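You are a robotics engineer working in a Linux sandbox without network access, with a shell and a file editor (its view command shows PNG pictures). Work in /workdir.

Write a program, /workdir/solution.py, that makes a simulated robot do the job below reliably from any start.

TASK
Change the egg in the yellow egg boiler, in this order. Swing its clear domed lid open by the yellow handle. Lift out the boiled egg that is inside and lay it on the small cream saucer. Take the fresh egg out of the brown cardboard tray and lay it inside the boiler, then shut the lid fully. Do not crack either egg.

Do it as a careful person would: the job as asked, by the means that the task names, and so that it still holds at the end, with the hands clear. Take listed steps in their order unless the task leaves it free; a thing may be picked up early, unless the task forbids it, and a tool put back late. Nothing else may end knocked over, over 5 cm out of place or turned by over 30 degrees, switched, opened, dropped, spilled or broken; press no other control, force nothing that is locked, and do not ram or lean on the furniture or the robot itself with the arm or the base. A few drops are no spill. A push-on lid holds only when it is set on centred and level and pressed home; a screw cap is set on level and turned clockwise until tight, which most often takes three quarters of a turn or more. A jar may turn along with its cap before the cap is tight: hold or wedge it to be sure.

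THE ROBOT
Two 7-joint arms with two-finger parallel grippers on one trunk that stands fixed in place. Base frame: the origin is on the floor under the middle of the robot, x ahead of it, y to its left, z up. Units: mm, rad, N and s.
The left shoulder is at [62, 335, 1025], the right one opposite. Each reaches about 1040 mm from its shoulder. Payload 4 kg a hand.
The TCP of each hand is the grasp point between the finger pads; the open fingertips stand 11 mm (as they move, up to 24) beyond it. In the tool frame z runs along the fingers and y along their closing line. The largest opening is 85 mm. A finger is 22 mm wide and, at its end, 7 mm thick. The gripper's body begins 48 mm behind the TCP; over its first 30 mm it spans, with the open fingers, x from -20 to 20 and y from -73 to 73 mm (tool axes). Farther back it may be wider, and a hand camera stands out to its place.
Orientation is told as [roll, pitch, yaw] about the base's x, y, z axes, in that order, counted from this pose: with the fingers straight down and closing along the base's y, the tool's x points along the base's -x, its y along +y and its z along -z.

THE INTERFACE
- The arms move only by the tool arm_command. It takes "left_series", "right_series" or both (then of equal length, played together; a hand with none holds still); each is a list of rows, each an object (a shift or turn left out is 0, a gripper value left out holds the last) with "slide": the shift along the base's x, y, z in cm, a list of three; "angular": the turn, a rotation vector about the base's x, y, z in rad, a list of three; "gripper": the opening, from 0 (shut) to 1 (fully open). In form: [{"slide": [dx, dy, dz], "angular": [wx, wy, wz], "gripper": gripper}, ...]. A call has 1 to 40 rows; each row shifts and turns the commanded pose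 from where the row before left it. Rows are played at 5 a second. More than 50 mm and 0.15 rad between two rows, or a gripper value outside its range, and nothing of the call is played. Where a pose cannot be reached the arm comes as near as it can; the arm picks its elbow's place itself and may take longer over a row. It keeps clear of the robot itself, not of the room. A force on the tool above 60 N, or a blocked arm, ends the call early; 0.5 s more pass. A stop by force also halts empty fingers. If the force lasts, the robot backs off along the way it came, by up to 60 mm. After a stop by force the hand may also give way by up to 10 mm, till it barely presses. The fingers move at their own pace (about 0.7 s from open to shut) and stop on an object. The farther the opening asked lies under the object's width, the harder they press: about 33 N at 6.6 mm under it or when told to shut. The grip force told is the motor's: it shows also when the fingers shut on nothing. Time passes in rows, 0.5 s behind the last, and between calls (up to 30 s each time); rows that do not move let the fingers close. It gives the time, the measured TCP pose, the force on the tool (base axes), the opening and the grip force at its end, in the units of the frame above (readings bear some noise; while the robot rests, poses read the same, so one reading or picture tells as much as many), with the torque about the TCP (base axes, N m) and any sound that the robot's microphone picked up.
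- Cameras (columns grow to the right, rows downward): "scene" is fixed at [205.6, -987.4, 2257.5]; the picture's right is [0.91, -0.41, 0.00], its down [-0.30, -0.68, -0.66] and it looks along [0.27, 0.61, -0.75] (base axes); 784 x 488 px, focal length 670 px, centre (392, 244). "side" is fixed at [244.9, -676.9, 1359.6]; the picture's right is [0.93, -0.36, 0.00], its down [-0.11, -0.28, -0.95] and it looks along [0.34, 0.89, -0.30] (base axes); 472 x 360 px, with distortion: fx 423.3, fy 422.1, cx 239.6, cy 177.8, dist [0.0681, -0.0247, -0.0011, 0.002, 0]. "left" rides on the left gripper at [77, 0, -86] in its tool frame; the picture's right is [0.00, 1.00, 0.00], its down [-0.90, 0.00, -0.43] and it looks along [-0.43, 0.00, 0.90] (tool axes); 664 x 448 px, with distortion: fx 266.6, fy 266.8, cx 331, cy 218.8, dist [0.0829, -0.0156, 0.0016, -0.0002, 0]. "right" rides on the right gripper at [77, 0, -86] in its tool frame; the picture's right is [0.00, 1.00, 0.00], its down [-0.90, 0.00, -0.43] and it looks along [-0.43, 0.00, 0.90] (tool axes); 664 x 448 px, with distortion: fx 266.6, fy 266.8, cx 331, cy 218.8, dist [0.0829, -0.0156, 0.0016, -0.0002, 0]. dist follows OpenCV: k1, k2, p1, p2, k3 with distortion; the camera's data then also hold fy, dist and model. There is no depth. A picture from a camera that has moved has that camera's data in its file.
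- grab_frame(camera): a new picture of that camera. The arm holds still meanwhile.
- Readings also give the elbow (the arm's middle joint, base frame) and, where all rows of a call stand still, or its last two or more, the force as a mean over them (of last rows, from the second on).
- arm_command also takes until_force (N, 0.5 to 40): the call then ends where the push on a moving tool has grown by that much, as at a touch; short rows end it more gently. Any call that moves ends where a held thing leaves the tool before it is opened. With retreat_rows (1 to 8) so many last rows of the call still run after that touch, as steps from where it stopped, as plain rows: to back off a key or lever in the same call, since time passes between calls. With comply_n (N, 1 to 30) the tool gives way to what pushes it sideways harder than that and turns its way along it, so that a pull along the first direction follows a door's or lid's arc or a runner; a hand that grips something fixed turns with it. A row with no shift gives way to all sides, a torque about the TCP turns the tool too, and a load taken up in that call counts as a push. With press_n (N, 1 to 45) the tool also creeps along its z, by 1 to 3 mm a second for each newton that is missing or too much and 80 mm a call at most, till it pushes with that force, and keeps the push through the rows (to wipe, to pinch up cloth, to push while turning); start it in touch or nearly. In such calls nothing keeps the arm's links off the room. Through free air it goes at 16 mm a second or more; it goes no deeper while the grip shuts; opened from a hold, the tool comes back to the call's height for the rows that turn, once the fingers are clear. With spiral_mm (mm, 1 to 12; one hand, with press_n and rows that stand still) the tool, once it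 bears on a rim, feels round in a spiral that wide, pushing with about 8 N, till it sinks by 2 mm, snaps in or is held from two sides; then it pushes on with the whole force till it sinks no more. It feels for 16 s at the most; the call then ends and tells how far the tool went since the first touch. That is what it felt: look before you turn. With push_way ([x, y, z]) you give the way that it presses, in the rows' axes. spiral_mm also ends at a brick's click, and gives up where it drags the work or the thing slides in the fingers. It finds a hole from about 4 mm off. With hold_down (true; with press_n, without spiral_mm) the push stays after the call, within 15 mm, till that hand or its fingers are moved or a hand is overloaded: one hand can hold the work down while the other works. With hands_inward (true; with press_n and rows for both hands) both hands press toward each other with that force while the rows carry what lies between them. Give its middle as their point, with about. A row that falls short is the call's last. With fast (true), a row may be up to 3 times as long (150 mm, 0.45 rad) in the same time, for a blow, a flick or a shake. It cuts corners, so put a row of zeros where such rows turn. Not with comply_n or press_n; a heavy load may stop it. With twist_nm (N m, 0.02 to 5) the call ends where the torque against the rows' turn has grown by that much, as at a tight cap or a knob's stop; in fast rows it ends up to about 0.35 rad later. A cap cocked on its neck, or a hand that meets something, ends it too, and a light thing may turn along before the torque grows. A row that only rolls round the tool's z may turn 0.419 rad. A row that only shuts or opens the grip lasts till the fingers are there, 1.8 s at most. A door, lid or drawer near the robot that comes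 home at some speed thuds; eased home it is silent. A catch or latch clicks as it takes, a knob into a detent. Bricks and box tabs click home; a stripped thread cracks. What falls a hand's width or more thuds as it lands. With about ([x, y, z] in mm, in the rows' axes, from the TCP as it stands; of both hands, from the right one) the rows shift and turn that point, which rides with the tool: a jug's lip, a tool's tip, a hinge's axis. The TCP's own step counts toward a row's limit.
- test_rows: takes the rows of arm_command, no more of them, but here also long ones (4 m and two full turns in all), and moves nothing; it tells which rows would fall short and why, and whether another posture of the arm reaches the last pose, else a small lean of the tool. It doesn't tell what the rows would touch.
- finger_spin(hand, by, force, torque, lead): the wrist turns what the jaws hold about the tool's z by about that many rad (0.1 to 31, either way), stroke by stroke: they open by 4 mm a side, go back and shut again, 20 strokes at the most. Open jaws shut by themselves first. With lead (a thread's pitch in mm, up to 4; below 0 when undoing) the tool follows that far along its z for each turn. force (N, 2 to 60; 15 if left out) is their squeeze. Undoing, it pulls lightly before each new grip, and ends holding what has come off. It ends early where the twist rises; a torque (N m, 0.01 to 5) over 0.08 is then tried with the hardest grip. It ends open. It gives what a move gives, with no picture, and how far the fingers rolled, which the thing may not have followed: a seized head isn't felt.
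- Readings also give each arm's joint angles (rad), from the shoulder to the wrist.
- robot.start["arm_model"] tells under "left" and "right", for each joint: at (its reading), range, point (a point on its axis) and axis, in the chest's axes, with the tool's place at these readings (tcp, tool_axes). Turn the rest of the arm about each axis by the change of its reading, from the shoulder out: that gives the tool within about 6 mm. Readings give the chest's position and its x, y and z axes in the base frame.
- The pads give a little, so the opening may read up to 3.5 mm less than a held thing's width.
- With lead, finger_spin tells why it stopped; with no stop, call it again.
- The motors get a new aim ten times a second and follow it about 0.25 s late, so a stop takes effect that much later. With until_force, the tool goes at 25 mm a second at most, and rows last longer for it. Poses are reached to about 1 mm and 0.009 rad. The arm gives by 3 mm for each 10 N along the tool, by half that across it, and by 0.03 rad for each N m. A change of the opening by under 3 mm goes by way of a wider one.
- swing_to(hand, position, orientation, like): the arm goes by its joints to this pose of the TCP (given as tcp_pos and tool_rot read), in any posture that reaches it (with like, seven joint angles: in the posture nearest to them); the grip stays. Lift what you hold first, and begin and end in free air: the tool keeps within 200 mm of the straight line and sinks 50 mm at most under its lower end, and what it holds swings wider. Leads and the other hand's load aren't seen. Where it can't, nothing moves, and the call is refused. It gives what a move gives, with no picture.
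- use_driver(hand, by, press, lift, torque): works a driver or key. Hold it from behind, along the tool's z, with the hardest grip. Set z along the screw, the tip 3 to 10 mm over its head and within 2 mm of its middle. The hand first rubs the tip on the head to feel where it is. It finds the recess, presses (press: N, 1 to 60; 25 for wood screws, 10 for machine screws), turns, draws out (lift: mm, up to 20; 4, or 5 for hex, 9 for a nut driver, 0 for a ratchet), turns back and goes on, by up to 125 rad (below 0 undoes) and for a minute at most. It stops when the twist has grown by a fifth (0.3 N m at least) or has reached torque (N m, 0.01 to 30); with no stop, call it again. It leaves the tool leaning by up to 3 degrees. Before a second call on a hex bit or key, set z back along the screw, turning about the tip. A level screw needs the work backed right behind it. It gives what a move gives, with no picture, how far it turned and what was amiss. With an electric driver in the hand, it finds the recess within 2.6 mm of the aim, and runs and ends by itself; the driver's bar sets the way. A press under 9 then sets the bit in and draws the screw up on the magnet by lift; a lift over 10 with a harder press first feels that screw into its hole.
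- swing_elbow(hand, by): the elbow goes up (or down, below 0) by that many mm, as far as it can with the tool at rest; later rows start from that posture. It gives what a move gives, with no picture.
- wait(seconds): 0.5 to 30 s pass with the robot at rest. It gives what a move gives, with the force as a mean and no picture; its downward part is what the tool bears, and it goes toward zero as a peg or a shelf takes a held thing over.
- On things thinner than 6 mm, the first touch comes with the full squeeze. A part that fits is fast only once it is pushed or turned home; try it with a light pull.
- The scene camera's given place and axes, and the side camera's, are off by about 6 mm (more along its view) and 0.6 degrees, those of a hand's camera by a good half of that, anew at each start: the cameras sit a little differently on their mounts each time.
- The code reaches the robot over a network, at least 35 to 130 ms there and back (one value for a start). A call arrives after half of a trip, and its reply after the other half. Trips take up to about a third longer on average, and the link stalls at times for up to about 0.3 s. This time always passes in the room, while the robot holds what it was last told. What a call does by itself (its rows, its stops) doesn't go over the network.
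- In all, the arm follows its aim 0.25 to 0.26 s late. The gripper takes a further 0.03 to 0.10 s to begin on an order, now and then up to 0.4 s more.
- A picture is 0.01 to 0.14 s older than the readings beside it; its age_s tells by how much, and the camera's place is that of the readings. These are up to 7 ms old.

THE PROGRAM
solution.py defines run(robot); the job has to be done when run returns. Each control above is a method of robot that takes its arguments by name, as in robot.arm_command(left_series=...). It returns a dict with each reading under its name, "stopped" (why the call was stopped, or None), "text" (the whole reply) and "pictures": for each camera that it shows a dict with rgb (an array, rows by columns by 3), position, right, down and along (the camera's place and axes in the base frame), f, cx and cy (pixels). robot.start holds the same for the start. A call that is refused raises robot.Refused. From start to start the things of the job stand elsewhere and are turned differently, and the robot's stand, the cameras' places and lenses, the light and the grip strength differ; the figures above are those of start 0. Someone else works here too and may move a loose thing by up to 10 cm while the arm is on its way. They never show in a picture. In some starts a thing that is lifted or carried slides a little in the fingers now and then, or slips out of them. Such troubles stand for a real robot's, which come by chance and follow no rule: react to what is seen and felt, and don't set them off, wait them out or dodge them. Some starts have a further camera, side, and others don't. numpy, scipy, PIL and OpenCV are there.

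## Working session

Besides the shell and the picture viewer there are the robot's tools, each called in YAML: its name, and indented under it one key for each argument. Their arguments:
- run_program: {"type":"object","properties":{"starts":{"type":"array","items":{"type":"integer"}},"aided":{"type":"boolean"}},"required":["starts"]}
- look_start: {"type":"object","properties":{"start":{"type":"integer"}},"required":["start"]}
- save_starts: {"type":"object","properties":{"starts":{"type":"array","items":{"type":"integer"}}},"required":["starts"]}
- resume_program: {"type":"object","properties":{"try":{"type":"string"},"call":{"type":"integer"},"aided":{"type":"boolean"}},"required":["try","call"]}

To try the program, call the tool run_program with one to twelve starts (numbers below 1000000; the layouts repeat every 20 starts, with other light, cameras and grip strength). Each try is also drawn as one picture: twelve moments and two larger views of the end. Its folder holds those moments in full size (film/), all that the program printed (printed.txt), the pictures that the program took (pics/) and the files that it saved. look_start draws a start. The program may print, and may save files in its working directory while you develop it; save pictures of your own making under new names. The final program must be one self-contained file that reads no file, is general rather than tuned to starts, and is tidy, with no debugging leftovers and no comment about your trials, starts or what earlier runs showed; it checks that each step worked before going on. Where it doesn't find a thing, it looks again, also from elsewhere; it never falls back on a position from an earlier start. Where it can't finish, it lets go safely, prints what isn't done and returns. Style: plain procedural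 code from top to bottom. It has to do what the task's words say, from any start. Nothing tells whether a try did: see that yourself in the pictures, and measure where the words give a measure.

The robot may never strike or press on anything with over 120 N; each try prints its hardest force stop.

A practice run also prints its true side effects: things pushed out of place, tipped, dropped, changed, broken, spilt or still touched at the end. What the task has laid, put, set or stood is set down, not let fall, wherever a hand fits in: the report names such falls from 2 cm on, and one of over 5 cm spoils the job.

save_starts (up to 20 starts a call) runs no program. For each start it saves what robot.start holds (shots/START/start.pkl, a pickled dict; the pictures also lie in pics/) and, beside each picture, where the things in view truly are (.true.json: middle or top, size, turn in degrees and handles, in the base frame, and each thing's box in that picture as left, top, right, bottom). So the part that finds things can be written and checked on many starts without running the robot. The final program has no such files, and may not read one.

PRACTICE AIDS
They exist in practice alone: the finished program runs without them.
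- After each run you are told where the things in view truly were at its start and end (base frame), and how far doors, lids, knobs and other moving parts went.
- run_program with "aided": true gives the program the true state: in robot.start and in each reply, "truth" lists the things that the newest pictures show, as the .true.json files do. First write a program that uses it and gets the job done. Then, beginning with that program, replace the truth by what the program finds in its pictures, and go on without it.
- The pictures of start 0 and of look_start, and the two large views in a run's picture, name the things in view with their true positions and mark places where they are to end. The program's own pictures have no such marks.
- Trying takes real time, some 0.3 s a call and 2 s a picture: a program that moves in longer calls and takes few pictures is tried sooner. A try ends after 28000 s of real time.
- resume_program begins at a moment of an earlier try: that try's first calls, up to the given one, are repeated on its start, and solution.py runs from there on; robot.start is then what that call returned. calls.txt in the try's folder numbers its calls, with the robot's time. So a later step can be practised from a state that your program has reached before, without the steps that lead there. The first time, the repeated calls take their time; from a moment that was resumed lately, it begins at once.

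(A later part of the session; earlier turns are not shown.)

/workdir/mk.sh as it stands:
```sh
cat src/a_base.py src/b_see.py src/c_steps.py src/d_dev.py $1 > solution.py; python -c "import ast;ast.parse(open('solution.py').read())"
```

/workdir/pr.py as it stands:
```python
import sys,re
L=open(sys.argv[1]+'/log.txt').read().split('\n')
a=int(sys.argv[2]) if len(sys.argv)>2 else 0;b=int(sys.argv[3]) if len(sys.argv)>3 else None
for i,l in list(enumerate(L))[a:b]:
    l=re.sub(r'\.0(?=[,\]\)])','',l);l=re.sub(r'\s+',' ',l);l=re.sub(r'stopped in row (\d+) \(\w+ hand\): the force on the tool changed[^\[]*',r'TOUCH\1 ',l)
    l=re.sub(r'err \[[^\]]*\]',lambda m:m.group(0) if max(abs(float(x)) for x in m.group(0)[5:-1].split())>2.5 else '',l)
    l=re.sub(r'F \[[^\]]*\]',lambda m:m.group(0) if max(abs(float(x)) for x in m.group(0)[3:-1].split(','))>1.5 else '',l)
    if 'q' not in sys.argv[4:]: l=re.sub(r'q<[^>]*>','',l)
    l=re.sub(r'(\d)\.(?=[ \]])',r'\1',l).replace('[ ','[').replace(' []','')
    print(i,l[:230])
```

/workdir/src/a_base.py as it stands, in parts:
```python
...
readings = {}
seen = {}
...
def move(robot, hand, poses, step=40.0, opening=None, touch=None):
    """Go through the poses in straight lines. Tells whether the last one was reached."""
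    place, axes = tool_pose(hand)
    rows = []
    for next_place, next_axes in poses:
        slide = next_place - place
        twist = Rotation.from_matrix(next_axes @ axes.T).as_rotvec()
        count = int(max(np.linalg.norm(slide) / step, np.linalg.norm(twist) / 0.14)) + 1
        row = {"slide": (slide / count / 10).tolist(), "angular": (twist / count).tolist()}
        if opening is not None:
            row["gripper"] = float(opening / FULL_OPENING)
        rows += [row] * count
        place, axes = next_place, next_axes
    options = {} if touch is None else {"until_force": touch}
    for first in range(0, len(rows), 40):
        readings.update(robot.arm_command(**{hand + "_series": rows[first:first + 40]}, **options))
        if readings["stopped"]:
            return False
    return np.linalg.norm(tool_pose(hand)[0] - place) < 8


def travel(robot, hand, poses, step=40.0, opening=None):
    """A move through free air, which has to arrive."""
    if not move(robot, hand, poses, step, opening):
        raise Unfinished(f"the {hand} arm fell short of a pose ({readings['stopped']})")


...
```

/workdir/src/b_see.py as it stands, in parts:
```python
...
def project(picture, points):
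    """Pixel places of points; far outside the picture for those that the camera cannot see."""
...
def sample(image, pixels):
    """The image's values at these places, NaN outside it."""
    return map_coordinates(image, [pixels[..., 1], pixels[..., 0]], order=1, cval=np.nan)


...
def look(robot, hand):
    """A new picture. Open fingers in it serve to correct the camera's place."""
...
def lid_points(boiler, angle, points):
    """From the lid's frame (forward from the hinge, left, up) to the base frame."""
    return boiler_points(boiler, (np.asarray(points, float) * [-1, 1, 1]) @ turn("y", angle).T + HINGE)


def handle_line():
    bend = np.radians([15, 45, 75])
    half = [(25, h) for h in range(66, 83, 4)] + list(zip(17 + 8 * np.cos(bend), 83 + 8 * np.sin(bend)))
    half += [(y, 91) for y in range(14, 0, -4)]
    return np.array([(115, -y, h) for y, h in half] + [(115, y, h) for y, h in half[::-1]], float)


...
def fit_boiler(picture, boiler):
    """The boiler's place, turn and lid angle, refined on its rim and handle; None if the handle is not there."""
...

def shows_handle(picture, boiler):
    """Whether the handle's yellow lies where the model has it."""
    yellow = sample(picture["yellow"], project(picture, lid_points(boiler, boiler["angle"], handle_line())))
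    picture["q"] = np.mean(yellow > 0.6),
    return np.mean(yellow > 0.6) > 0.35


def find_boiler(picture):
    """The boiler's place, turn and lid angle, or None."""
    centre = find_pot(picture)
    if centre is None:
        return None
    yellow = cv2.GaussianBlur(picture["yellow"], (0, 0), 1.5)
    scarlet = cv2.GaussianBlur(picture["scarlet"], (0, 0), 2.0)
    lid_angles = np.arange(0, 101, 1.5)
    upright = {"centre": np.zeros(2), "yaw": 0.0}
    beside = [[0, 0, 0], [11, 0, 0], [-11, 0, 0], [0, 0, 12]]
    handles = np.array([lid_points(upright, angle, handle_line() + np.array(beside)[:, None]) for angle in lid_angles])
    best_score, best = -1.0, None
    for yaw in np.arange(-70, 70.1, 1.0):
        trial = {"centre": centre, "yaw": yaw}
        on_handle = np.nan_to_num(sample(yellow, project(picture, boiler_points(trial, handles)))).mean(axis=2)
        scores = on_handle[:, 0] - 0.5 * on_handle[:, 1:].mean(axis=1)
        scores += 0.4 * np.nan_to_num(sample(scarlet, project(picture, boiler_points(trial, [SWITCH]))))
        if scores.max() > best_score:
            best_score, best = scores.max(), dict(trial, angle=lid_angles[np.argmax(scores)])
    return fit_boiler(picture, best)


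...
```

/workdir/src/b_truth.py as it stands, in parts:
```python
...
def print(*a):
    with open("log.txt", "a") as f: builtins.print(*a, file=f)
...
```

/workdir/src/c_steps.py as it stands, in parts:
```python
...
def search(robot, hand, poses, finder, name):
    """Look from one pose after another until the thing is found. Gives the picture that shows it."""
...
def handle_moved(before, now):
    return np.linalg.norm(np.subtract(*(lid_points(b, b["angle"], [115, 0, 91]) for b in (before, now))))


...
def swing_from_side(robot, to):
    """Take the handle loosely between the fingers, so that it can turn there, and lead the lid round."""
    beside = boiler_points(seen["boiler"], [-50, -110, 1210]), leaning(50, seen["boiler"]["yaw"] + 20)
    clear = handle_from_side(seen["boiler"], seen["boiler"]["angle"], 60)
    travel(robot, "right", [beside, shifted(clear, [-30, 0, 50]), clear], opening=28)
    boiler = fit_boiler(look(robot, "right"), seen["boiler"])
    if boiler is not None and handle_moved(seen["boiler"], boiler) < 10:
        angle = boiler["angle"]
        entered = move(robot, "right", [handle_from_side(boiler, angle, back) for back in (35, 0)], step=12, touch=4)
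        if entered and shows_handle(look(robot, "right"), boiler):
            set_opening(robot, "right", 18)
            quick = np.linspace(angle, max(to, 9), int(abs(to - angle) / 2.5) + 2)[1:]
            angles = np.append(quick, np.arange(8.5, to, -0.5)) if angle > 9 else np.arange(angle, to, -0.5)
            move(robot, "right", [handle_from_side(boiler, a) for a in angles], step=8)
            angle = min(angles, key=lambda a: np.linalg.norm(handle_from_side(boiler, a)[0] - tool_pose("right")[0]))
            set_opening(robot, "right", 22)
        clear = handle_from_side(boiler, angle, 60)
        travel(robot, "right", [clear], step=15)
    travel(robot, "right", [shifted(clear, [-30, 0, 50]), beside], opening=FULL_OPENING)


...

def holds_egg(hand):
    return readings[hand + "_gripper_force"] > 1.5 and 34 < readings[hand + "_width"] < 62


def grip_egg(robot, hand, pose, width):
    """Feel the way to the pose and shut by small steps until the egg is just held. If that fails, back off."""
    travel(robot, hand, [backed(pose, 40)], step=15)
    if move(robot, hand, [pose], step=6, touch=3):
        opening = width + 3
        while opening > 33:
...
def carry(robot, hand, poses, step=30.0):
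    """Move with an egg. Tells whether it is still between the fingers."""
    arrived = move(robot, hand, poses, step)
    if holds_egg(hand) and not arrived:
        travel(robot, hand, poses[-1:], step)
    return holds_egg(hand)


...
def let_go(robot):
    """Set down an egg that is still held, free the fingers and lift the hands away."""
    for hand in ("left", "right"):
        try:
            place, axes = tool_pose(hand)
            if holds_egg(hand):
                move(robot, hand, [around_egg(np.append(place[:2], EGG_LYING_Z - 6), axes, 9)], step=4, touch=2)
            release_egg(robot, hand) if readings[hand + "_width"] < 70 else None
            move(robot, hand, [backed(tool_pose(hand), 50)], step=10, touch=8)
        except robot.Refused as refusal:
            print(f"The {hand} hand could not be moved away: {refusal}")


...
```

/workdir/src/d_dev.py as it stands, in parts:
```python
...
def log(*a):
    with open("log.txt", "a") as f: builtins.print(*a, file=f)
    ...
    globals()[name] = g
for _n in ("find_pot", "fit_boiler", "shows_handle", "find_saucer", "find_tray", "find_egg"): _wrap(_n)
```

```bash
cd /workdir; python pr.py runs/016_start21 | cut -c1-170
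```

```text
0 l turn_camera_up t4 [356 119 1236]   w 85.4 0.2  
1 l park t7 [321 339 1229]   w 85.4 0.2  
2 r turn_camera_up t11 [348 -144 1236]   w 85.4 0.1  
3 r open_lid t13 [459 -30 1199]   w 85.4 0.1  
4  LOOK 0 open_lid [(22.7, 660, -10)] [[715, -8, 984], [389, -92, 924]] [[396, 209]] [[420, -130]]
5  find_pot [660.5 -9.7] [0.55, 0.87]
6 r view_boiler t14 [544 -10 1165]   w 85.4 0.0  
7  LOOK 1 view_boiler [(22.7, 660, -10)] [[715, -8, 984], [389, -92, 924]] [[396, 209]] [[420, -130]]
8  find_pot [660.4 -10.4] [0.6, 0.9]
9  fit_boiler [660.5 -10 ] 1.0 22.7 [0.98, 0.9]
10 r swing_from_front t16 [614 -10 1135]   w 85.4 0.0  
11  LOOK 2 swing_from_front [(22.7, 660, -10)] [[715, -8, 984], [389, -92, 924]] [[420, -130]]
12  find_pot [659.2 -11.7] [0.51, 0.75]
13  fit_boiler [659.5 -11.1] 1.8 23.0 [0.92, 0.77]
14 r swing_from_front t20 [676 -11 1101]   w 85.4 0.0  
15 r open 54.0 F [-0.9, 2.3, 0.2] w 59.1 13.3 
16 r swing_from_front t24 [732 -10 1124]  F [-0.9, -0.5, -3.4] w 59.1 13.5  
17 r open 75.0  w 75.6 0.1 
18 r swing_from_front t27 [694 -12 1173]   w 75.6 0.0  
19 r open 85.0  w 85.6 0.0 
20 r view_boiler t30 [544 -12 1166]   w 85.6 0.0  
21  LOOK 3 view_boiler [(46.8, 662, -10)] [[717, -9, 984], [389, -92, 924]] [[396, 209]] [[420, -130]]
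22  find_pot [662.5 -12 ] [0.57, 0.88]
23  fit_boiler [662.6 -12.1] 1.3 46.2 [0.98, 0.9]
24 r swing_from_side t34 [729 -98 1147]   w 27.4 0.2  
25  LOOK 4 swing_from_side [(46.8, 662, -10)] [[717, -9, 984], [389, -92, 924]]
26  fit_boiler [663 -14.3] 1.3 46.2 [0.88, 0.4]
27 r swing_from_side t37 [743 -44 1130]   w 27.4 0.1  
28  LOOK 5 swing_from_side [(46.8, 662, -10)] [[717, -9, 984], [389, -92, 924]]
29  shows_handle True [0.79]
30 r open 18.0 F [-1.3, 1.1, 2.3] w 18.1 1.5 
31 r swing_from_side t43 [846 -44 1099]  F [1.3, 0.3, 1.9] w 18.1 1.2  
32 r open 22.0  w 22.1 0.0 
33 r swing_from_side t45 [849 -101 1115]   w 22.1 0.0  
34 r swing_from_side t49 [613 -125 1210]   w 85.1 0.1  
35 r view_boiler t51 [550 -13 1163] err [2.9 1.3 -2.1]  w 85.1 0.0  
36  LOOK 6 view_boiler [(88.6, 662, -10)] [[717, -10, 984], [389, -92, 924]] [[396, 209]] [[420, -130]]
37  find_pot [662.2 -11.4] [0.61, 0.93]
38  fit_boiler [662.2 -11.4] 0.8 91.7 [1, 0.95]
39 r park t54 [316 -342 1232] err [-4.5 -2.5 1.5]  w 85.1 0.1  
40 l move_boiled_egg t57 [400 161 1129]   w 85.4 0.1  
41  LOOK 7 move_boiled_egg [(88.6, 662, -10)] [[717, -10, 984], [389, -92, 924]] [[396, 209]] [[420, -130]]
42  find_saucer [396.7 209.5] [0.67]
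43  find_egg None
44 l view_boiler t59 [546 -13 1168] err [0.1 -0.5 2.6]  w 85.4 0.1  
45  LOOK 8 view_boiler [(88.6, 662, -10)] [[717, -10, 984], [389, -92, 924]] [[396, 209]] [[420, -130]]
46  find_pot [663.6 -9.7] [0.56, 0.93]
47  fit_boiler [663.7 -9.8] 0.2 89.3 [1, 0.93]
48  find_egg [717 -9.6 982 ] [2.9 -2.8 -9.2] [0.94, 1]
49 l pick_from_rack t62 [654 -11 1022]   w 63.1 0.0  
50  LOOK 9 pick_from_rack [(88.6, 662, -10)] [[717, -10, 984], [389, -92, 924]] [[420, -130]]
51  find_egg [717.8 -9.6 981.9] [3.4 -1.8 -9.2] [0.94, 1]
52 l grip_egg t63 [674 -9 1012]   w 63.1 0.0  
53 l grip_egg t66 [708 -8 991]   w 63.1 0.0  
54 l open 47.3  w 47.2 0.0 
55 l open 44.2  w 44.6 0.4 
56 l open 41.1  w 42.4 4.5 
57 l open 39.3 F [-0.5, -2.2, 1.3] w 42.4 8.6 
58 l pick_from_rack t73 [697 -9 1025]   w 42.4 8.5  
59 l pick_from_rack t75 [551 -9 1035] err [-2.6 1.2 -0.3]  w 42.4 7.9  
60 l lay_on_saucer t79 [382 204 1011] err [4.1 -0.4 1.2]  w 42.4 8.6  
61 l lay_on_saucer t80 [382 204 1011]   w 42.4 8.4  
62  LOOK 10 lay_on_saucer [(88.8, 662, -10)] [[389, 205, 1001], [389, -92, 924]] [[396, 209]] [[420, -130]]
63  find_saucer [395 208.5] [0.76]
64 l lay_on_saucer t82 [395 208 973]   w 42.4 8.7  
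65  LOOK 11 lay_on_saucer [(88.8, 662, -10)] [[402, 209, 964], [389, -92, 924]] [[396, 209]] [[420, -130]]
66  find_saucer [393.5 209.2] [0.66]
67 l lay_down t83 [396 208 958]   w 42.4 9.0  
68 l lay_down t86 [394 208 938] err [-2 -0.7 6.8]  w 42.4 8.7  TOUCH13 
69 l open 48.4  w 48.2 0.2 
70 l open 57.4  w 57.2 0.0 
71 l lay_down t90 [394 209 982]   w 57.2 0.3  
72 l withdraw t93 [393 209 1101]   w 57.2 0.0  
73 l open 85.0  w 85.3 0.1 
74 l move_boiled_egg t98 [401 162 1130]   w 85.3 0.1  
75  LOOK 12 move_boiled_egg [(88.8, 662, -10)] [[386, 211, 924], [389, -92, 924]] [[396, 209]] [[420, -130]]
76  find_saucer [396.6 210.5] [0.61]
77  find_egg [387.1 211.6 923.4] [9.3 0.6 3.6] [1, 1]
78 l park t100 [318 339 1232]   w 85.3 0.0  
79 r view_boiler t103 [549 -11 1164]   w 85.1 0.0  
80  LOOK 13 view_boiler [(88.8, 662, -10)] [[386, 211, 924], [389, -92, 924]] [[396, 209]] [[420, -130]]
81  find_pot [662.2 -11.6] [0.67, 1]
82  fit_boiler [662.3 -11.7] 0.7 91.9 [1, 1]
83  find_egg None
84 r move_fresh_egg t105 [399 -158 1130]   w 85.1 0.0  
85  LOOK 14 move_fresh_egg [(88.8, 662, -10)] [[386, 211, 924], [389, -92, 924]] [[396, 209]] [[420, -130]]
86  find_tray [420.4 -129.7] 90.0 [0.88]
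87  find_egg [388.3 -93.9 923.5] [0.6 10 0.1] [0.98, 1]
88 r pick_from_above t108 [387 -95 1004] err [-1.4 -0.8 2.7]  w 60.3 0.0  
89  LOOK 15 pick_from_above [(88.8, 662, -10)] [[386, 211, 924], [389, -92, 924]] [[396, 209]] [[420, -130]]
90  find_egg [389.6 -93 923.6] [0.8 10 -0.6] [0.99, 1]
91  find_tray [420.9 -126.6] 90.0 [0.73]
92 r grip_egg t110 [415 -96 982]   w 60.3 0.0  
93 r grip_egg t112 [400 -94 943]   w 60.3 0.0  
94 r open 46.0  w 46.4 0.3 
95 r open 42.9  w 43.7 0.6 
96 r open 39.8  w 41.7 6.4 
97 r draw_from_wall t118 [429 -124 944]   w 41.7 6.8  
98 r open 56.0  w 56.0 0.0 
99 r draw_from_wall t121 [442 -124 977]   w 56.0 0.1  
100 r pick_from_above t122 [419 -123 1000]   w 60.0 0.0  
101  LOOK 16 pick_from_above [(88.8, 662, -10)] [[386, 211, 924], [420, -123, 924]] [[396, 209]] [[421, -130]]
102  find_egg [420.3 -123.4 923.6] [0.4 10 -0.7] [0.9, 1]
103  find_tray [421.2 -129.9] 90.0 [0.84]
104 r grip_egg t124 [419 -124 977]   w 60.0 0.0  
105 r grip_egg t126 [420 -122 935]   w 60.0 0.1  
106 r open 46.0  w 45.9 0.1 
107 r open 42.9  w 42.7 0.1 
108 r open 39.8  w 41.1 2.4 
109 r open 38.0  w 41.1 8.6 
110 r pick_from_above t132 [421 -123 972]   w 41.1 8.7  
111 r lay_on_rack t135 [534 -13 1048]   w 41.1 8.2  
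112 r lay_on_rack t135 [533 -13 1049]  F [0.3, -0.5, -1.7] w 41.1 9.0  
113  LOOK 17 lay_on_rack [(88.8, 662, -10)] [[386, 211, 924], [537, -14, 1038]] [[396, 209]] [[421, -130]]
114  find_pot [663 -10.6] [0.63, 0.9]
115 r lay_on_rack t137 [639 -9 1039]   w 41.1 8.5  
116  LOOK 18 lay_on_rack [(88.8, 662, -10)] [[386, 211, 924], [642, -10, 1028]] [[421, -130]]
117  find_pot [662.5 -11.2] [0.56, 0.72]
118 r lay_down t139 [659 -12 1014]   w 41.1 9.0  
119 r lay_down t142 [659 -12 993] err [-0.3 -0.8 7.1]  w 41.1 8.7  TOUCH13 
120 r open 47.1  w 46.6 0.0 
121 r open 56.1  w 56.0 0.0 
122 r lay_down t146 [660 -13 1038]   w 56.0 0.1  
123 r withdraw t148 [534 -12 1099]   w 56.0 0.1  
124 r open 85.0  w 84.8 0.0 
125 r view_boiler t152 [544 -13 1166]   w 84.8 0.1  
126  LOOK 19 view_boiler [(88.8, 662, -10)] [[386, 211, 924], [662, -11, 982]] [[396, 209]] [[421, -130]]
127  find_pot [662.2 -11.6] [0.68, 1]
128  fit_boiler [662.2 -11.6] 0.8 91.7 [1, 1]
129  find_egg [662.1 -12.6 982.1] [0.1 9.5 -3.1] [1, 1]
130 r swing_from_side t158 [852 -102 1110]   w 28.2 0.0  
131  LOOK 20 swing_from_side [(88.8, 662, -10)] [[386, 211, 924], [662, -11, 982]]
132  fit_boiler [660.9 -12 ] -0.0 89.0 [0.9, 0]
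133 r swing_from_side t160 [844 -47 1098]   w 28.2 0.1  
134  LOOK 21 swing_from_side [(88.8, 662, -10)] [[386, 211, 924], [662, -11, 982]]
135  shows_handle True [1]
136 r open 18.0  w 18.5 0.4 
137 r swing_from_side t175 [635 -42 1071]   w 19.0 0.3  
138 r open 22.0  w 21.8 0.0 
139 r swing_from_side t178 [619 -95 1093]   w 21.8 0.0  
140 r swing_from_side t181 [614 -122 1211]   w 85.2 0.1  
141 r view_boiler t184 [548 -13 1165]   w 85.2 0.1  
142  LOOK 22 view_boiler [(-0, 662, -10)] [[386, 211, 924], [662, -11, 981]] [[396, 209]] [[421, -130]]
143  find_pot [660.9 -12 ] [0.71, 1]
144  fit_boiler [661 -11.7] -1.0 0.7 [1, 1]
145 r press_lid t185 [630 -10 1130]   w 0.3 18.8  
146 r press_lid t188 [631 -13 1098] err [-0.9 -1.4 8.3]  w 0.3 18.8  TOUCH13 
147 r press_lid t190 [632 -10 1140]   w 0.3 18.8  
148 r open 85.0  w 85.3 0.1 
149 r view_boiler t194 [544 -8 1164]   w 85.3 0.0  
150  LOOK 23 view_boiler [(-0, 662, -10)] [[386, 211, 924], [662, -11, 981]] [[396, 209]] [[421, -130]]
151  find_pot [661.1 -12.2] [0.72, 1]
152  fit_boiler [661.2 -12 ] -1.4 0.6 [1, 1]
153 r park t197 [321 -343 1231] err [1.2 -3.4 1.4]  w 85.3 0.1  
154 
```

```bash
cd /workdir; python - <<'E'
s=open('src/a_base.py').read()
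s=s.replace('''    options = {} if touch is None''','''    rows += [{"slide": [0.0, 0.0, 0.0]}] * 2
    options = {} if touch is None''')
s=s.replace('''def travel(robot, hand, poses, step=40.0, opening=None):
    """A move through free air, which has to arrive."""
    if not move(robot, hand, poses, step, opening):
''','''def holds_egg(hand):
    return readings[hand + "_gripper_force"] > 1.5 and 34 < readings[hand + "_width"] < 62


def travel(robot, hand, poses, step=40.0, opening=None):
    """A move through free air. It has to arrive, unless it ends because an egg leaves the fingers."""
    held = holds_egg(hand)
    if not move(robot, hand, poses, step, opening) and holds_egg(hand) == held:
''').replace('place) < 8\n','place) < 10\n').replace('"""Go through the poses in straight lines. Tells','"""Go through the poses in straight lines and come to rest. Tells')
open('src/a_base.py','w').write(s)
s=open('src/c_steps.py').read()
s=s.replace('''def holds_egg(hand):
    return readings[hand + "_gripper_force"] > 1.5 and 34 < readings[hand + "_width"] < 62


''','')
s=s.replace('''    arrived = move(robot, hand, poses, step)
    if holds_egg(hand) and not arrived:
        travel(robot, hand, poses[-1:], step)
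    return''','''    if holds_egg(hand):
        travel(robot, hand, poses, step)
    return''')
s=s.replace('''    boiler = fit_boiler(look(robot, "right"), seen["boiler"])
    if boiler is not None and handle_moved(seen["boiler"], boiler) < 10:''','''    boiler = find_handle(look(robot, "right"), seen["boiler"])
    if boiler is not None and handle_moved(seen["boiler"], boiler) < 25:''')
s=s.replace('shows_handle(look(robot, "right"), boiler):','handle_showing(look(robot, "right"), boiler) > 0.35:')
open('src/c_steps.py','w').write(s)
s=open('src/b_see.py').read()
a=s.index('def shows_handle');b=s.index('def find_boiler')
s=s[:a]+'''def handle_showing(picture, boiler):
    """The share of the handle that is yellow in the picture where the model has it."""
    return np.mean(sample(picture["yellow"], project(picture, lid_points(boiler, boiler["angle"], handle_line()))) > 0.6)


def find_handle(picture, boiler):
    """The boiler refined from close by, where little but its handle shows, or None."""
    angles = boiler["angle"] + np.arange(-12, 12.1, 0.5)
    showing = np.array([handle_showing(picture, dict(boiler, angle=angle)) for angle in angles])
    return fit_boiler(picture, dict(boiler, angle=np.mean(angles[showing >= 0.8 * showing.max()])))


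'''+s[b:]
open('src/b_see.py','w').write(s)
s=open('src/d_dev.py').read()
s=s.replace('"shows_handle", ','')
open('src/d_dev.py','w').write(s)
E
cat > sm.py <<'E'
import sys,re,glob
for d in sorted(sum((glob.glob(a) for a in sys.argv[1:]),[])):
    try:L=open(d+'/log.txt').read().split('\n')
    except: continue
    looks=[l.split()[2] for l in L if l.startswith('  LOOK')]
    print(d,len(looks),open(d+'/printed.txt').read().strip()[-150:])
    for i,l in enumerate(L):
        m=re.search(r'> (.*\S)',l);F=re.search(r'F \[([^\]]*)\]',l);w=re.search(r' w ([\d.]+) ([\d.]+)',l)
        odd=m and not(('lay_down' in l or 'press_lid' in l) and 'changed' in l and '[\'' not in l[m.start():])
        odd=odd or (F and max(abs(float(x)) for x in F.group(1).split(','))>7) or (w and 34<float(w.group(1))<50 and float(w.group(2))>15) or ('None' in l and 'find_egg' not in l) or (' open ' in l and "['" in l)
        if odd: print('   ',i,re.sub(r'q<[^>]*>','',re.sub(r'\s+',' ',l))[:260])
E
sh mk.sh
```

```text
(no output)
```

run_program:
  starts: [22,23,25,26,29,30]

```text
start 22: the program ran to its end; ended at 214 s after 113 calls; force stops 0; side effects: none; picture: runs/017_start22/film.png
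truly, at the start (base frame, mm): egg boiler lid middle [683.0, 40.0, 1058.0], turned to 22.7 degrees (shut 0.0, open 100.0); egg middle [715.0, 42.0, 984.0], turned 85.0 degrees; saucer top [425.0, 308.0, 905.0], turned -97.0 degrees; egg middle [389.0, -42.0, 924.0], turned -20.0 degrees; egg boiler top [660.0, 40.0, 945.0], turned -90.0 degrees; egg tray middle [420.0, -80.0, 915.0], turned 90.0 degrees; milk jug middle [429.0, -330.0, 968.0], turned -180.0 degrees; saucer middle [425.0, 308.0, 911.0], turned -97.0 degrees; frother jug middle [650.0, -218.0, 1000.0], turned -120.0 degrees; milk frother switch middle [569.0, -222.0, 915.0], turned to -0.0 degrees (shut 0.0, open 40.0); pressure cooker lid middle [659.0, 360.0, 1105.0], turned to -0.0 degrees (shut 0.0, open 98.0); pressure cooker switch middle [513.0, 360.0, 935.0], turned to -0.0 degrees (shut 0.0, open 40.0); egg boiler switch middle [549.0, 40.0, 915.0], turned to -0.0 degrees (shut 0.0, open 40.0); pressure cooker lock middle [690.0, 360.0, 1136.0], turned to 0.0 degrees (shut 0.0, open 90.0); milk frother middle [651.0, -200.0, 924.0], turned -90.0 degrees
truly, at the end (base frame, mm): egg boiler lid middle [659.0, 40.0, 1025.0], turned to -0.0 degrees (shut 0.0, open 100.0); egg middle [416.0, 306.0, 924.0], turned -64.0 degrees; saucer top [425.0, 308.0, 905.0], turned -97.0 degrees; egg middle [660.0, 40.0, 981.0], turned -15.0 degrees; egg boiler top [660.0, 40.0, 945.0], turned -91.0 degrees; milk jug middle [429.0, -330.0, 968.0], turned -180.0 degrees; saucer middle [425.0, 308.0, 911.0], turned -97.0 degrees; pressure cooker switch middle [513.0, 360.0, 935.0], turned to -0.0 degrees (shut 0.0, open 40.0); pressure cooker lid middle [659.0, 360.0, 1105.0], turned to -0.0 degrees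 (shut 0.0, open 98.0); rice cup middle [420.0, 560.0, 948.0], turned 90.0 degrees; pressure cooker lock middle [690.0, 360.0, 1136.0], turned to 0.0 degrees (shut 0.0, open 90.0); coffee grinder switch middle [639.0, -506.0, 1045.0], turned to -0.0 degrees (shut 0.0, open 40.0); milk frother switch middle [569.0, -222.0, 915.0], turned to -0.0 degrees (shut 0.0, open 40.0); pressure cooker middle [659.0, 360.0, 995.0], turned -90.0 degrees; egg tray middle [420.0, -80.0, 915.0], turned 90.0 degrees; frother jug middle [650.0, -218.0, 1000.0], turned -120.0 degrees
truly, parts that move: egg boiler lid turns from 0 (shut) to 100 (open) degrees: 22.7 at the start, -0 to 88.8 on the way, -0 at the end; milk frother switch turns from 0 (shut) to 40 (open) degrees: -0 at the start, -0 to -0 on the way, -0 at the end; pressure cooker lid turns from 0 (shut) to 98 (open) degrees: -0 at the start, -0 to -0 on the way, -0 at the end; pressure cooker switch turns from 0 (shut) to 40 (open) degrees: -0 at the start, -0 to -0 on the way, -0 at the end; egg boiler switch turns from 0 (shut) to 40 (open) degrees: -0 at the start, -0 to -0 on the way, -0 at the end; pressure cooker lock turns from 0 (shut) to 90 (open) degrees: 0 at the start, 0 to 0 on the way, 0 at the end; egg boiler socket switch turns from 0 (shut) to 40 (open) degrees: 40 at the start, 40 to 40 on the way, 40 at the end; milk frother socket switch turns from 0 (shut) to 40 (open) degrees: 40 at the start, 40 to 40 on the way, 40 at the end
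The egg is changed and the lid is shut.

start 23: the program ran to its end; ended at 222 s after 113 calls; force stops 0; side effects: none; picture: runs/017_start23/film.png
truly, at the start (base frame, mm): egg boiler lid middle [683.0, 40.0, 1058.0], turned to 22.7 degrees (shut 0.0, open 100.0); egg middle [715.0, 41.0, 984.0], turned 85.0 degrees; saucer top [467.0, 125.0, 905.0], turned 168.0 degrees; egg middle [389.0, -43.0, 924.0], turned -20.0 degrees; egg boiler top [660.0, 40.0, 945.0], turned -90.0 degrees; egg tray middle [420.0, -80.0, 915.0], turned 90.0 degrees; milk jug middle [429.0, -330.0, 968.0], turned -180.0 degrees; saucer middle [467.0, 125.0, 911.0], turned 168.0 degrees; frother jug middle [650.0, -218.0, 1000.0], turned -120.0 degrees; milk frother switch middle [569.0, -222.0, 915.0], turned to -0.0 degrees (shut 0.0, open 40.0); pressure cooker lid middle [659.0, 360.0, 1105.0], turned to -0.0 degrees (shut 0.0, open 98.0); egg boiler switch middle [549.0, 40.0, 915.0], turned to -0.0 degrees (shut 0.0, open 40.0); pressure cooker switch middle [513.0, 360.0, 935.0], turned to -0.0 degrees (shut 0.0, open 40.0); pressure cooker lock middle [690.0, 360.0, 1136.0], turned to 0.0 degrees (shut 0.0, open 90.0); milk frother middle [651.0, -200.0, 924.0], turned -90.0 degrees
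truly, at the end (base frame, mm): egg boiler lid middle [660.0, 42.0, 1025.0], turned to -0.0 degrees (shut 0.0, open 100.0); egg middle [462.0, 129.0, 924.0], turned -96.0 degrees; saucer top [467.0, 125.0, 905.0], turned 168.0 degrees; egg middle [661.0, 40.0, 982.0], turned -4.0 degrees; egg boiler top [661.0, 42.0, 945.0], turned -89.0 degrees; milk jug middle [429.0, -330.0, 968.0], turned -180.0 degrees; pressure cooker switch middle [513.0, 360.0, 935.0], turned to -0.0 degrees (shut 0.0, open 40.0); pressure cooker lid middle [659.0, 360.0, 1105.0], turned to -0.0 degrees (shut 0.0, open 98.0); rice cup middle [420.0, 560.0, 948.0], turned 90.0 degrees; pressure cooker lock middle [690.0, 360.0, 1136.0], turned to 0.0 degrees (shut 0.0, open 90.0); coffee grinder switch middle [639.0, -506.0, 1045.0], turned to -0.0 degrees (shut 0.0, open 40.0); saucer middle [467.0, 125.0, 911.0], turned 168.0 degrees; milk frother switch middle [569.0, -222.0, 915.0], turned to -0.0 degrees (shut 0.0, open 40.0); pressure cooker middle [659.0, 360.0, 995.0], turned -90.0 degrees; egg tray middle [419.0, -80.0, 915.0], turned 90.0 degrees; frother jug middle [650.0, -218.0, 1000.0], turned -120.0 degrees
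truly, parts that move: egg boiler lid turns from 0 (shut) to 100 (open) degrees: 22.7 at the start, -0 to 88.7 on the way, -0 at the end; milk frother switch turns from 0 (shut) to 40 (open) degrees: -0 at the start, -0 to -0 on the way, -0 at the end; pressure cooker lid turns from 0 (shut) to 98 (open) degrees: -0 at the start, -0 to -0 on the way, -0 at the end; egg boiler switch turns from 0 (shut) to 40 (open) degrees: -0 at the start, -0 to -0 on the way, -0 at the end; pressure cooker switch turns from 0 (shut) to 40 (open) degrees: -0 at the start, -0 to -0 on the way, -0 at the end; pressure cooker lock turns from 0 (shut) to 90 (open) degrees: 0 at the start, 0 to 0 on the way, 0 at the end; egg boiler socket switch turns from 0 (shut) to 40 (open) degrees: 40 at the start, 40 to 40 on the way, 40 at the end; milk frother socket switch turns from 0 (shut) to 40 (open) degrees: 40 at the start, 40 to 40 on the way, 40 at the end
The egg is changed and the lid is shut.

start 25: the program ran to its end; ended at 219 s after 115 calls; force stops 0; side effects: none; picture: runs/017_start25/film.png
truly, at the start (base frame, mm): egg boiler lid middle [733.0, -10.0, 1058.0], turned to 22.7 degrees (shut 0.0, open 100.0); egg middle [765.0, -9.0, 984.0], turned 85.0 degrees; saucer top [461.0, 124.0, 905.0], turned -30.0 degrees; egg middle [439.0, -93.0, 924.0], turned -20.0 degrees; egg boiler top [710.0, -10.0, 945.0], turned -90.0 degrees; saucer middle [461.0, 124.0, 911.0], turned -30.0 degrees; egg tray middle [470.0, -130.0, 915.0], turned 90.0 degrees; pressure cooker switch middle [563.0, 310.0, 935.0], turned to -0.0 degrees (shut 0.0, open 40.0); milk jug middle [479.0, -380.0, 968.0], turned -180.0 degrees; pressure cooker lid middle [709.0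, 310.0, 1105.0], turned to -0.0 degrees (shut 0.0, open 98.0); pressure cooker lock middle [740.0, 310.0, 1136.0], turned to 0.0 degrees (shut 0.0, open 90.0); egg boiler switch middle [599.0, -10.0, 915.0], turned to -0.0 degrees (shut 0.0, open 40.0)
truly, at the end (base frame, mm): egg boiler lid middle [710.0, -10.0, 1025.0], turned to -0.0 degrees (shut 0.0, open 100.0); egg middle [451.0, 129.0, 924.0], turned -97.0 degrees; saucer top [461.0, 124.0, 905.0], turned -30.0 degrees; egg middle [712.0, -8.0, 981.0], turned -12.0 degrees; egg boiler top [711.0, -10.0, 945.0], turned -90.0 degrees; milk jug middle [479.0, -380.0, 968.0], turned -180.0 degrees; rice cup middle [470.0, 510.0, 948.0], turned 90.0 degrees; pressure cooker switch middle [563.0, 310.0, 935.0], turned to -0.0 degrees (shut 0.0, open 40.0); pressure cooker lid middle [709.0, 310.0, 1105.0], turned to -0.0 degrees (shut 0.0, open 98.0); saucer middle [461.0, 124.0, 911.0], turned -30.0 degrees; egg tray middle [471.0, -130.0, 915.0], turned 90.0 degrees; pressure cooker lock middle [740.0, 310.0, 1136.0], turned to 0.0 degrees (shut 0.0, open 90.0); milk frother switch middle [619.0, -272.0, 915.0], turned to -0.0 degrees (shut 0.0, open 40.0)
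truly, parts that move: egg boiler lid turns from 0 (shut) to 100 (open) degrees: 22.7 at the start, -0 to 89.4 on the way, -0 at the end; pressure cooker switch turns from 0 (shut) to 40 (open) degrees: -0 at the start, -0 to -0 on the way, -0 at the end; pressure cooker lid turns from 0 (shut) to 98 (open) degrees: -0 at the start, -0 to -0 on the way, -0 at the end; pressure cooker lock turns from 0 (shut) to 90 (open) degrees: 0 at the start, 0 to 0 on the way, 0 at the end; egg boiler switch turns from 0 (shut) to 40 (open) degrees: -0 at the start, -0 to -0 on the way, -0 at the end; milk frother switch turns from 0 (shut) to 40 (open) degrees: -0 at the start, -0 to -0 on the way, -0 at the end; egg boiler socket switch turns from 0 (shut) to 40 (open) degrees: 40 at the start, 40 to 40 on the way, 40 at the end; milk frother socket switch turns from 0 (shut) to 40 (open) degrees: 40 at the start, 40 to 40 on the way, 40 at the end
The egg is changed and the lid is shut.

start 26: the program ran to its end; ended at 217 s after 115 calls; force stops 0; side effects: none; picture: runs/017_start26/film.png
truly, at the start (base frame, mm): egg boiler lid middle [683.0, -10.0, 1058.0], turned to 22.7 degrees (shut 0.0, open 100.0); egg middle [715.0, -9.0, 984.0], turned 85.0 degrees; saucer top [437.0, 173.0, 905.0], turned 1.0 degrees; egg middle [389.0, -93.0, 924.0], turned -20.0 degrees; egg boiler top [660.0, -10.0, 945.0], turned -90.0 degrees; egg tray middle [420.0, -130.0, 915.0], turned 90.0 degrees; saucer middle [437.0, 173.0, 911.0], turned 1.0 degrees; milk jug middle [429.0, -380.0, 968.0], turned -180.0 degrees; pressure cooker switch middle [513.0, 310.0, 935.0], turned to -0.0 degrees (shut 0.0, open 40.0); pressure cooker lid middle [659.0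, 310.0, 1105.0], turned to -0.0 degrees (shut 0.0, open 98.0); pressure cooker lock middle [690.0, 310.0, 1136.0], turned to 0.0 degrees (shut 0.0, open 90.0); egg boiler switch middle [549.0, -10.0, 915.0], turned to -0.0 degrees (shut 0.0, open 40.0); frother jug middle [650.0, -268.0, 1000.0], turned -120.0 degrees; milk frother switch middle [569.0, -272.0, 915.0], turned to -0.0 degrees (shut 0.0, open 40.0); pressure cooker middle [659.0, 310.0, 995.0], turned -90.0 degrees; milk frother middle [651.0, -250.0, 924.0], turned -90.0 degrees
truly, at the end (base frame, mm): egg boiler lid middle [660.0, -8.0, 1025.0], turned to -0.0 degrees (shut 0.0, open 100.0); egg middle [428.0, 177.0, 924.0], turned -84.0 degrees; saucer top [437.0, 173.0, 905.0], turned 1.0 degrees; egg middle [661.0, -7.0, 982.0], turned -6.0 degrees; egg boiler top [661.0, -8.0, 945.0], turned -88.0 degrees; milk jug middle [429.0, -380.0, 968.0], turned -180.0 degrees; rice cup middle [420.0, 510.0, 948.0], turned 90.0 degrees; pressure cooker switch middle [513.0, 310.0, 935.0], turned to -0.0 degrees (shut 0.0, open 40.0); pressure cooker lid middle [659.0, 310.0, 1105.0], turned to -0.0 degrees (shut 0.0, open 98.0); saucer middle [437.0, 173.0, 911.0], turned 1.0 degrees; pressure cooker lock middle [690.0, 310.0, 1136.0], turned to 0.0 degrees (shut 0.0, open 90.0); egg tray middle [420.0, -130.0, 915.0], turned 90.0 degrees; milk frother switch middle [569.0, -272.0, 915.0], turned to -0.0 degrees (shut 0.0, open 40.0); frother jug middle [650.0, -268.0, 1000.0], turned -120.0 degrees; pressure cooker middle [659.0, 310.0, 995.0], turned -90.0 degrees; coffee grinder switch middle [639.0, -556.0, 1045.0], turned to -0.0 degrees (shut 0.0, open 40.0)
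truly, parts that move: egg boiler lid turns from 0 (shut) to 100 (open) degrees: 22.7 at the start, -0 to 90.2 on the way, -0 at the end; pressure cooker switch turns from 0 (shut) to 40 (open) degrees: -0 at the start, -0 to -0 on the way, -0 at the end; pressure cooker lid turns from 0 (shut) to 98 (open) degrees: -0 at the start, -0 to -0 on the way, -0 at the end; pressure cooker lock turns from 0 (shut) to 90 (open) degrees: 0 at the start, 0 to 0 on the way, 0 at the end; egg boiler switch turns from 0 (shut) to 40 (open) degrees: -0 at the start, -0 to -0 on the way, -0 at the end; milk frother switch turns from 0 (shut) to 40 (open) degrees: -0 at the start, -0 to -0 on the way, -0 at the end; egg boiler socket switch turns from 0 (shut) to 40 (open) degrees: 40 at the start, 40 to 40 on the way, 40 at the end; milk frother socket switch turns from 0 (shut) to 40 (open) degrees: 40 at the start, 40 to 40 on the way, 40 at the end
The egg is changed and the lid is shut.

start 29: the program ran to its end; ended at 214 s after 113 calls; force stops 0; side effects: none; picture: runs/017_start29/film.png
truly, at the start (base frame, mm): egg boiler lid middle [683.0, -10.0, 1058.0], turned to 22.7 degrees (shut 0.0, open 100.0); egg middle [715.0, -8.0, 984.0], turned 85.0 degrees; saucer top [398.0, 256.0, 905.0], turned 6.0 degrees; egg middle [389.0, -92.0, 924.0], turned -20.0 degrees; egg boiler top [660.0, -10.0, 945.0], turned -90.0 degrees; saucer middle [398.0, 256.0, 911.0], turned 6.0 degrees; egg tray middle [420.0, -130.0, 915.0], turned 90.0 degrees; milk jug middle [429.0, -380.0, 968.0], turned -180.0 degrees; pressure cooker switch middle [513.0, 310.0, 935.0], turned to -0.0 degrees (shut 0.0, open 40.0); pressure cooker lid middle [659.0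, 310.0, 1105.0], turned to -0.0 degrees (shut 0.0, open 98.0); pressure cooker lock middle [690.0, 310.0, 1136.0], turned to 0.0 degrees (shut 0.0, open 90.0); milk frother switch middle [569.0, -272.0, 915.0], turned to -0.0 degrees (shut 0.0, open 40.0); frother jug middle [650.0, -268.0, 1000.0], turned -120.0 degrees; egg boiler switch middle [549.0, -10.0, 915.0], turned to -0.0 degrees (shut 0.0, open 40.0); pressure cooker middle [659.0, 310.0, 995.0], turned -90.0 degrees; rice cup middle [420.0, 510.0, 948.0], turned 90.0 degrees
truly, at the end (base frame, mm): egg boiler lid middle [661.0, -9.0, 1025.0], turned to -0.0 degrees (shut 0.0, open 100.0); egg middle [387.0, 252.0, 925.0], turned -53.0 degrees; saucer top [398.0, 256.0, 905.0], turned 6.0 degrees; egg middle [662.0, -9.0, 982.0], turned -7.0 degrees; egg boiler top [662.0, -9.0, 945.0], turned -89.0 degrees; milk jug middle [429.0, -380.0, 968.0], turned -180.0 degrees; saucer middle [398.0, 256.0, 911.0], turned 6.0 degrees; rice cup middle [420.0, 510.0, 948.0], turned 90.0 degrees; pressure cooker switch middle [513.0, 310.0, 935.0], turned to -0.0 degrees (shut 0.0, open 40.0); pressure cooker lid middle [659.0, 310.0, 1105.0], turned to -0.0 degrees (shut 0.0, open 98.0); pressure cooker lock middle [690.0, 310.0, 1136.0], turned to 0.0 degrees (shut 0.0, open 90.0); egg tray middle [420.0, -130.0, 915.0], turned 90.0 degrees; frother jug middle [650.0, -268.0, 1000.0], turned -120.0 degrees; pressure cooker middle [659.0, 310.0, 995.0], turned -90.0 degrees; coffee grinder switch middle [639.0, -556.0, 1045.0], turned to -0.0 degrees (shut 0.0, open 40.0)
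truly, parts that move: egg boiler lid turns from 0 (shut) to 100 (open) degrees: 22.7 at the start, -0 to 89.1 on the way, -0 at the end; pressure cooker switch turns from 0 (shut) to 40 (open) degrees: -0 at the start, -0 to -0 on the way, -0 at the end; pressure cooker lid turns from 0 (shut) to 98 (open) degrees: -0 at the start, -0 to -0 on the way, -0 at the end; pressure cooker lock turns from 0 (shut) to 90 (open) degrees: 0 at the start, 0 to 0 on the way, 0 at the end; milk frother switch turns from 0 (shut) to 40 (open) degrees: -0 at the start, -0 to -0 on the way, -0 at the end; egg boiler switch turns from 0 (shut) to 40 (open) degrees: -0 at the start, -0 to -0 on the way, -0 at the end; egg boiler socket switch turns from 0 (shut) to 40 (open) degrees: 40 at the start, 40 to 40 on the way, 40 at the end; milk frother socket switch turns from 0 (shut) to 40 (open) degrees: 40 at the start, 40 to 40 on the way, 40 at the end
The egg is changed and the lid is shut.

start 30: the program ran to its end; ended at 212 s after 113 calls; force stops 0; side effects: none; picture: runs/017_start30/film.png
truly, at the start (base frame, mm): egg boiler lid middle [683.0, -10.0, 1058.0], turned to 22.7 degrees (shut 0.0, open 100.0); egg middle [715.0, -9.0, 984.0], turned 85.0 degrees; saucer top [403.0, 233.0, 905.0], turned -46.0 degrees; egg middle [389.0, -93.0, 924.0], turned -20.0 degrees; egg boiler top [660.0, -10.0, 945.0], turned -90.0 degrees; egg tray middle [420.0, -130.0, 915.0], turned 90.0 degrees; saucer middle [403.0, 233.0, 911.0], turned -46.0 degrees; milk jug middle [429.0, -380.0, 968.0], turned -180.0 degrees; pressure cooker lid middle [659.0, 310.0, 1105.0], turned to -0.0 degrees (shut 0.0, open 98.0); pressure cooker switch middle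 [513.0, 310.0, 935.0], turned to -0.0 degrees (shut 0.0, open 40.0); pressure cooker lock middle [690.0, 310.0, 1136.0], turned to 0.0 degrees (shut 0.0, open 90.0); egg boiler switch middle [549.0, -10.0, 915.0], turned to -0.0 degrees (shut 0.0, open 40.0); frother jug middle [650.0, -268.0, 1000.0], turned -120.0 degrees; milk frother switch middle [569.0, -272.0, 915.0], turned to -0.0 degrees (shut 0.0, open 40.0); pressure cooker middle [659.0, 310.0, 995.0], turned -90.0 degrees; milk frother middle [651.0, -250.0, 924.0], turned -90.0 degrees
truly, at the end (base frame, mm): egg boiler lid middle [660.0, -10.0, 1025.0], turned to -0.0 degrees (shut 0.0, open 100.0); egg middle [394.0, 229.0, 925.0], turned -82.0 degrees; saucer top [403.0, 233.0, 905.0], turned -46.0 degrees; egg middle [660.0, -11.0, 982.0], turned -4.0 degrees; egg boiler top [661.0, -10.0, 945.0], turned -90.0 degrees; milk jug middle [429.0, -380.0, 968.0], turned -180.0 degrees; saucer middle [403.0, 233.0, 911.0], turned -46.0 degrees; rice cup middle [420.0, 510.0, 948.0], turned 90.0 degrees; pressure cooker switch middle [513.0, 310.0, 935.0], turned to -0.0 degrees (shut 0.0, open 40.0); pressure cooker lid middle [659.0, 310.0, 1105.0], turned to -0.0 degrees (shut 0.0, open 98.0); pressure cooker lock middle [690.0, 310.0, 1136.0], turned to 0.0 degrees (shut 0.0, open 90.0); egg tray middle [420.0, -130.0, 915.0], turned 90.0 degrees; frother jug middle [650.0, -268.0, 1000.0], turned -120.0 degrees; pressure cooker middle [659.0, 310.0, 995.0], turned -90.0 degrees; coffee grinder switch middle [639.0, -556.0, 1045.0], turned to -0.0 degrees (shut 0.0, open 40.0)
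truly, parts that move: egg boiler lid turns from 0 (shut) to 100 (open) degrees: 22.7 at the start, -0 to 89.6 on the way, -0 at the end; pressure cooker lid turns from 0 (shut) to 98 (open) degrees: -0 at the start, -0 to -0 on the way, -0 at the end; pressure cooker switch turns from 0 (shut) to 40 (open) degrees: -0 at the start, -0 to -0 on the way, -0 at the end; pressure cooker lock turns from 0 (shut) to 90 (open) degrees: 0 at the start, 0 to 0 on the way, 0 at the end; egg boiler switch turns from 0 (shut) to 40 (open) degrees: -0 at the start, -0 to -0 on the way, -0 at the end; milk frother switch turns from 0 (shut) to 40 (open) degrees: -0 at the start, -0 to -0 on the way, -0 at the end; egg boiler socket switch turns from 0 (shut) to 40 (open) degrees: 40 at the start, 40 to 40 on the way, 40 at the end; milk frother socket switch turns from 0 (shut) to 40 (open) degrees: 40 at the start, 40 to 40 on the way, 40 at the end
The egg is changed and the lid is shut.
```

```bash
cd /workdir; python sm.py 'runs/017*'
```

```text
runs/017_start22 24 The egg is changed and the lid is shut.
    95 r open 38.0 F [1.2, -0.6, 1.4] w 41.2 15.1 
    134 r swing_from_side t191 [ 634. 11. 1071.] err [1.2 0.1 1.2] F [3.3, -0.8, 2.0] w 18.4 1.5  ['heard: thud']
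runs/017_start23 24 The egg is changed and the lid is shut.
runs/017_start25 24 The egg is changed and the lid is shut.
runs/017_start26 24 The egg is changed and the lid is shut.
runs/017_start29 24 The egg is changed and the lid is shut.
    107 r open 38.0 F [0.9, 0.3, 0.0] w 41.0 18.9 
    108 r pick_from_above t145 [ 420. -120. 971.] err [ 0.8 -0.3 0.7] F [0.0, -0.1, -0.6] w 41.0 18.2  
    109 r lay_on_rack t147 [ 534. -10. 1049.] err [ 0.1 1.1 -0. ] F [-0.3, 0.4, -0.3] w 41.0 18.4  
    110 r lay_on_rack t148 [ 534. -12. 1049.] err [-0.1 -0.5 0.1] F [-0.4, 0.6, -0.6] w 41.0 18.7  
    113 r lay_on_rack t151 [ 638. -9. 1039.] err [-0.6 -0. 0.1] F [0.0, -0.2, -1.3] w 41.0 18.4  
    116 r lay_down t153 [ 660. -8. 1014.] err [ 1.1 1. -0. ] F [1.0, -0.5, -0.3] w 41.0 18.4  
    117 r lay_down t156 [658. -10. 993.] err [-0.5 -0.6 7.6] F [-0.3, -0.2, -0.3] w 41.0 18.8  stopped in row 12 (right hand): the force on the tool changed by as much as was asked; the commanded pose now lies on the row's line, as far along as 
    143 r press_lid t205 [ 632. -11. 1099.] err [-0.4 -0.8 8.9] F [-2.3, 0.3, 0.2] w 0.0 31.2  stopped in row 13 (right hand): the force on the tool changed by as much as was asked; the commanded pose now lies on the row's line, as far along as ['heard: thud']
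runs/017_start30 24 The egg is changed and the lid is shut.
    134 r swing_from_side t189 [ 634. -41. 1071.] err [ 0.4 -0.5 1.2] F [3.1, -1.7, 0.7] w 18.8 1.0  ['heard: thud']
```

```bash
cd /workdir; for d in runs/016* runs/017*; do echo $d $(grep -m1 'press_lid' $d/log.txt | grep -o ' w [0-9.]* [0-9.]*'); grep -E ' open (54.0|4[0-7]\.[0-9]|3[0-9]\.[0-9]) ' $d/log.txt | sed -E 's/F \[[^]]*\] w//; s/ open//' | awk '{printf "%s%s:%s/%s ", $1,$2,$3,$4} END {print ""}'; done
```

```text
runs/016_start21 w 0.3 18.8
r54.0:59.1/13.3 l47.3:47.2/0.0 l44.2:44.6/0.4 l41.1:42.4/4.5 l39.3:42.4/8.6 r46.0:46.4/0.3 r42.9:43.7/0.6 r39.8:41.7/6.4 r46.0:45.9/0.1 r42.9:42.7/0.1 r39.8:41.1/2.4 r38.0:41.1/8.6 r47.1:46.6/0.0 
runs/017_start22 w 0.1 22.6
r54.0:59.3/19.5 l46.1:46.5/0.0 l43.0:43.2/0.0 l39.9:42.4/7.0 r46.0:46.3/0.0 r42.9:43.2/0.0 r39.8:41.2/3.1 r38.0:41.2/15.1 r46.0:45.7/0.0 r42.9:42.8/0.1 r39.8:42.2/6.3 
runs/017_start23 w 0.0 22.1
r54.0:59.4/20.4 l46.4:46.5/0.0 l43.3:43.1/0.1 l40.2:42.1/9.9 r46.0:46.5/0.1 r42.9:43.1/0.5 r39.8:41.9/7.5 r46.0:46.5/0.1 r42.9:43.2/0.5 r39.8:41.3/3.8 r38.0:40.8/12.5 r47.2:47.8/0.0 
runs/017_start25 w 0.0 19.4
r54.0:59.0/13.7 l46.6:46.4/0.1 l43.5:43.4/0.1 l40.4:42.4/4.6 l38.6:42.4/11.0 r46.0:45.9/0.2 r42.9:43.1/0.4 r39.8:41.5/4.7 r38.0:41.5/11.8 r46.0:46.3/0.0 r42.9:43.4/0.0 r39.8:41.1/4.3 r38.0:41.1/8.8 r47.1:46.6/0.1 
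runs/017_start26 w 0.0 22.9
r54.0:59.1/11.9 l46.1:46.6/0.1 l43.0:43.1/0.0 l39.9:42.4/4.9 l38.1:42.4/10.4 r46.0:46.0/0.0 r42.9:42.6/0.2 r39.8:42.0/4.9 r38.0:42.0/10.9 r46.0:45.4/0.1 r42.9:42.6/0.0 r39.8:41.4/4.3 r38.0:41.4/8.2 r47.4:47.1/0.0 
runs/017_start29 w 0.0 31.7
r54.0:59.4/22.7 l46.4:46.3/0.0 l43.3:43.2/0.5 l40.2:42.4/10.8 l47.7:48.4/0.1 r46.0:45.9/0.1 r42.9:42.9/0.3 r39.8:41.9/7.3 r46.0:46.2/0.1 r42.9:42.7/0.0 r39.8:41.0/4.6 r38.0:41.0/18.9 r47.0:46.8/0.0 
runs/017_start30 w 0.0 22.5
r54.0:59.2/18.2 l46.4:46.5/0.0 l43.3:43.2/0.6 l40.2:42.2/7.6 r46.0:46.0/0.4 r42.9:43.1/0.4 r39.8:42.2/6.3 r46.0:46.0/0.1 r42.9:43.1/0.1 r39.8:41.7/4.7 r38.0:41.7/13.6 r47.7:48.0/0.1 
```

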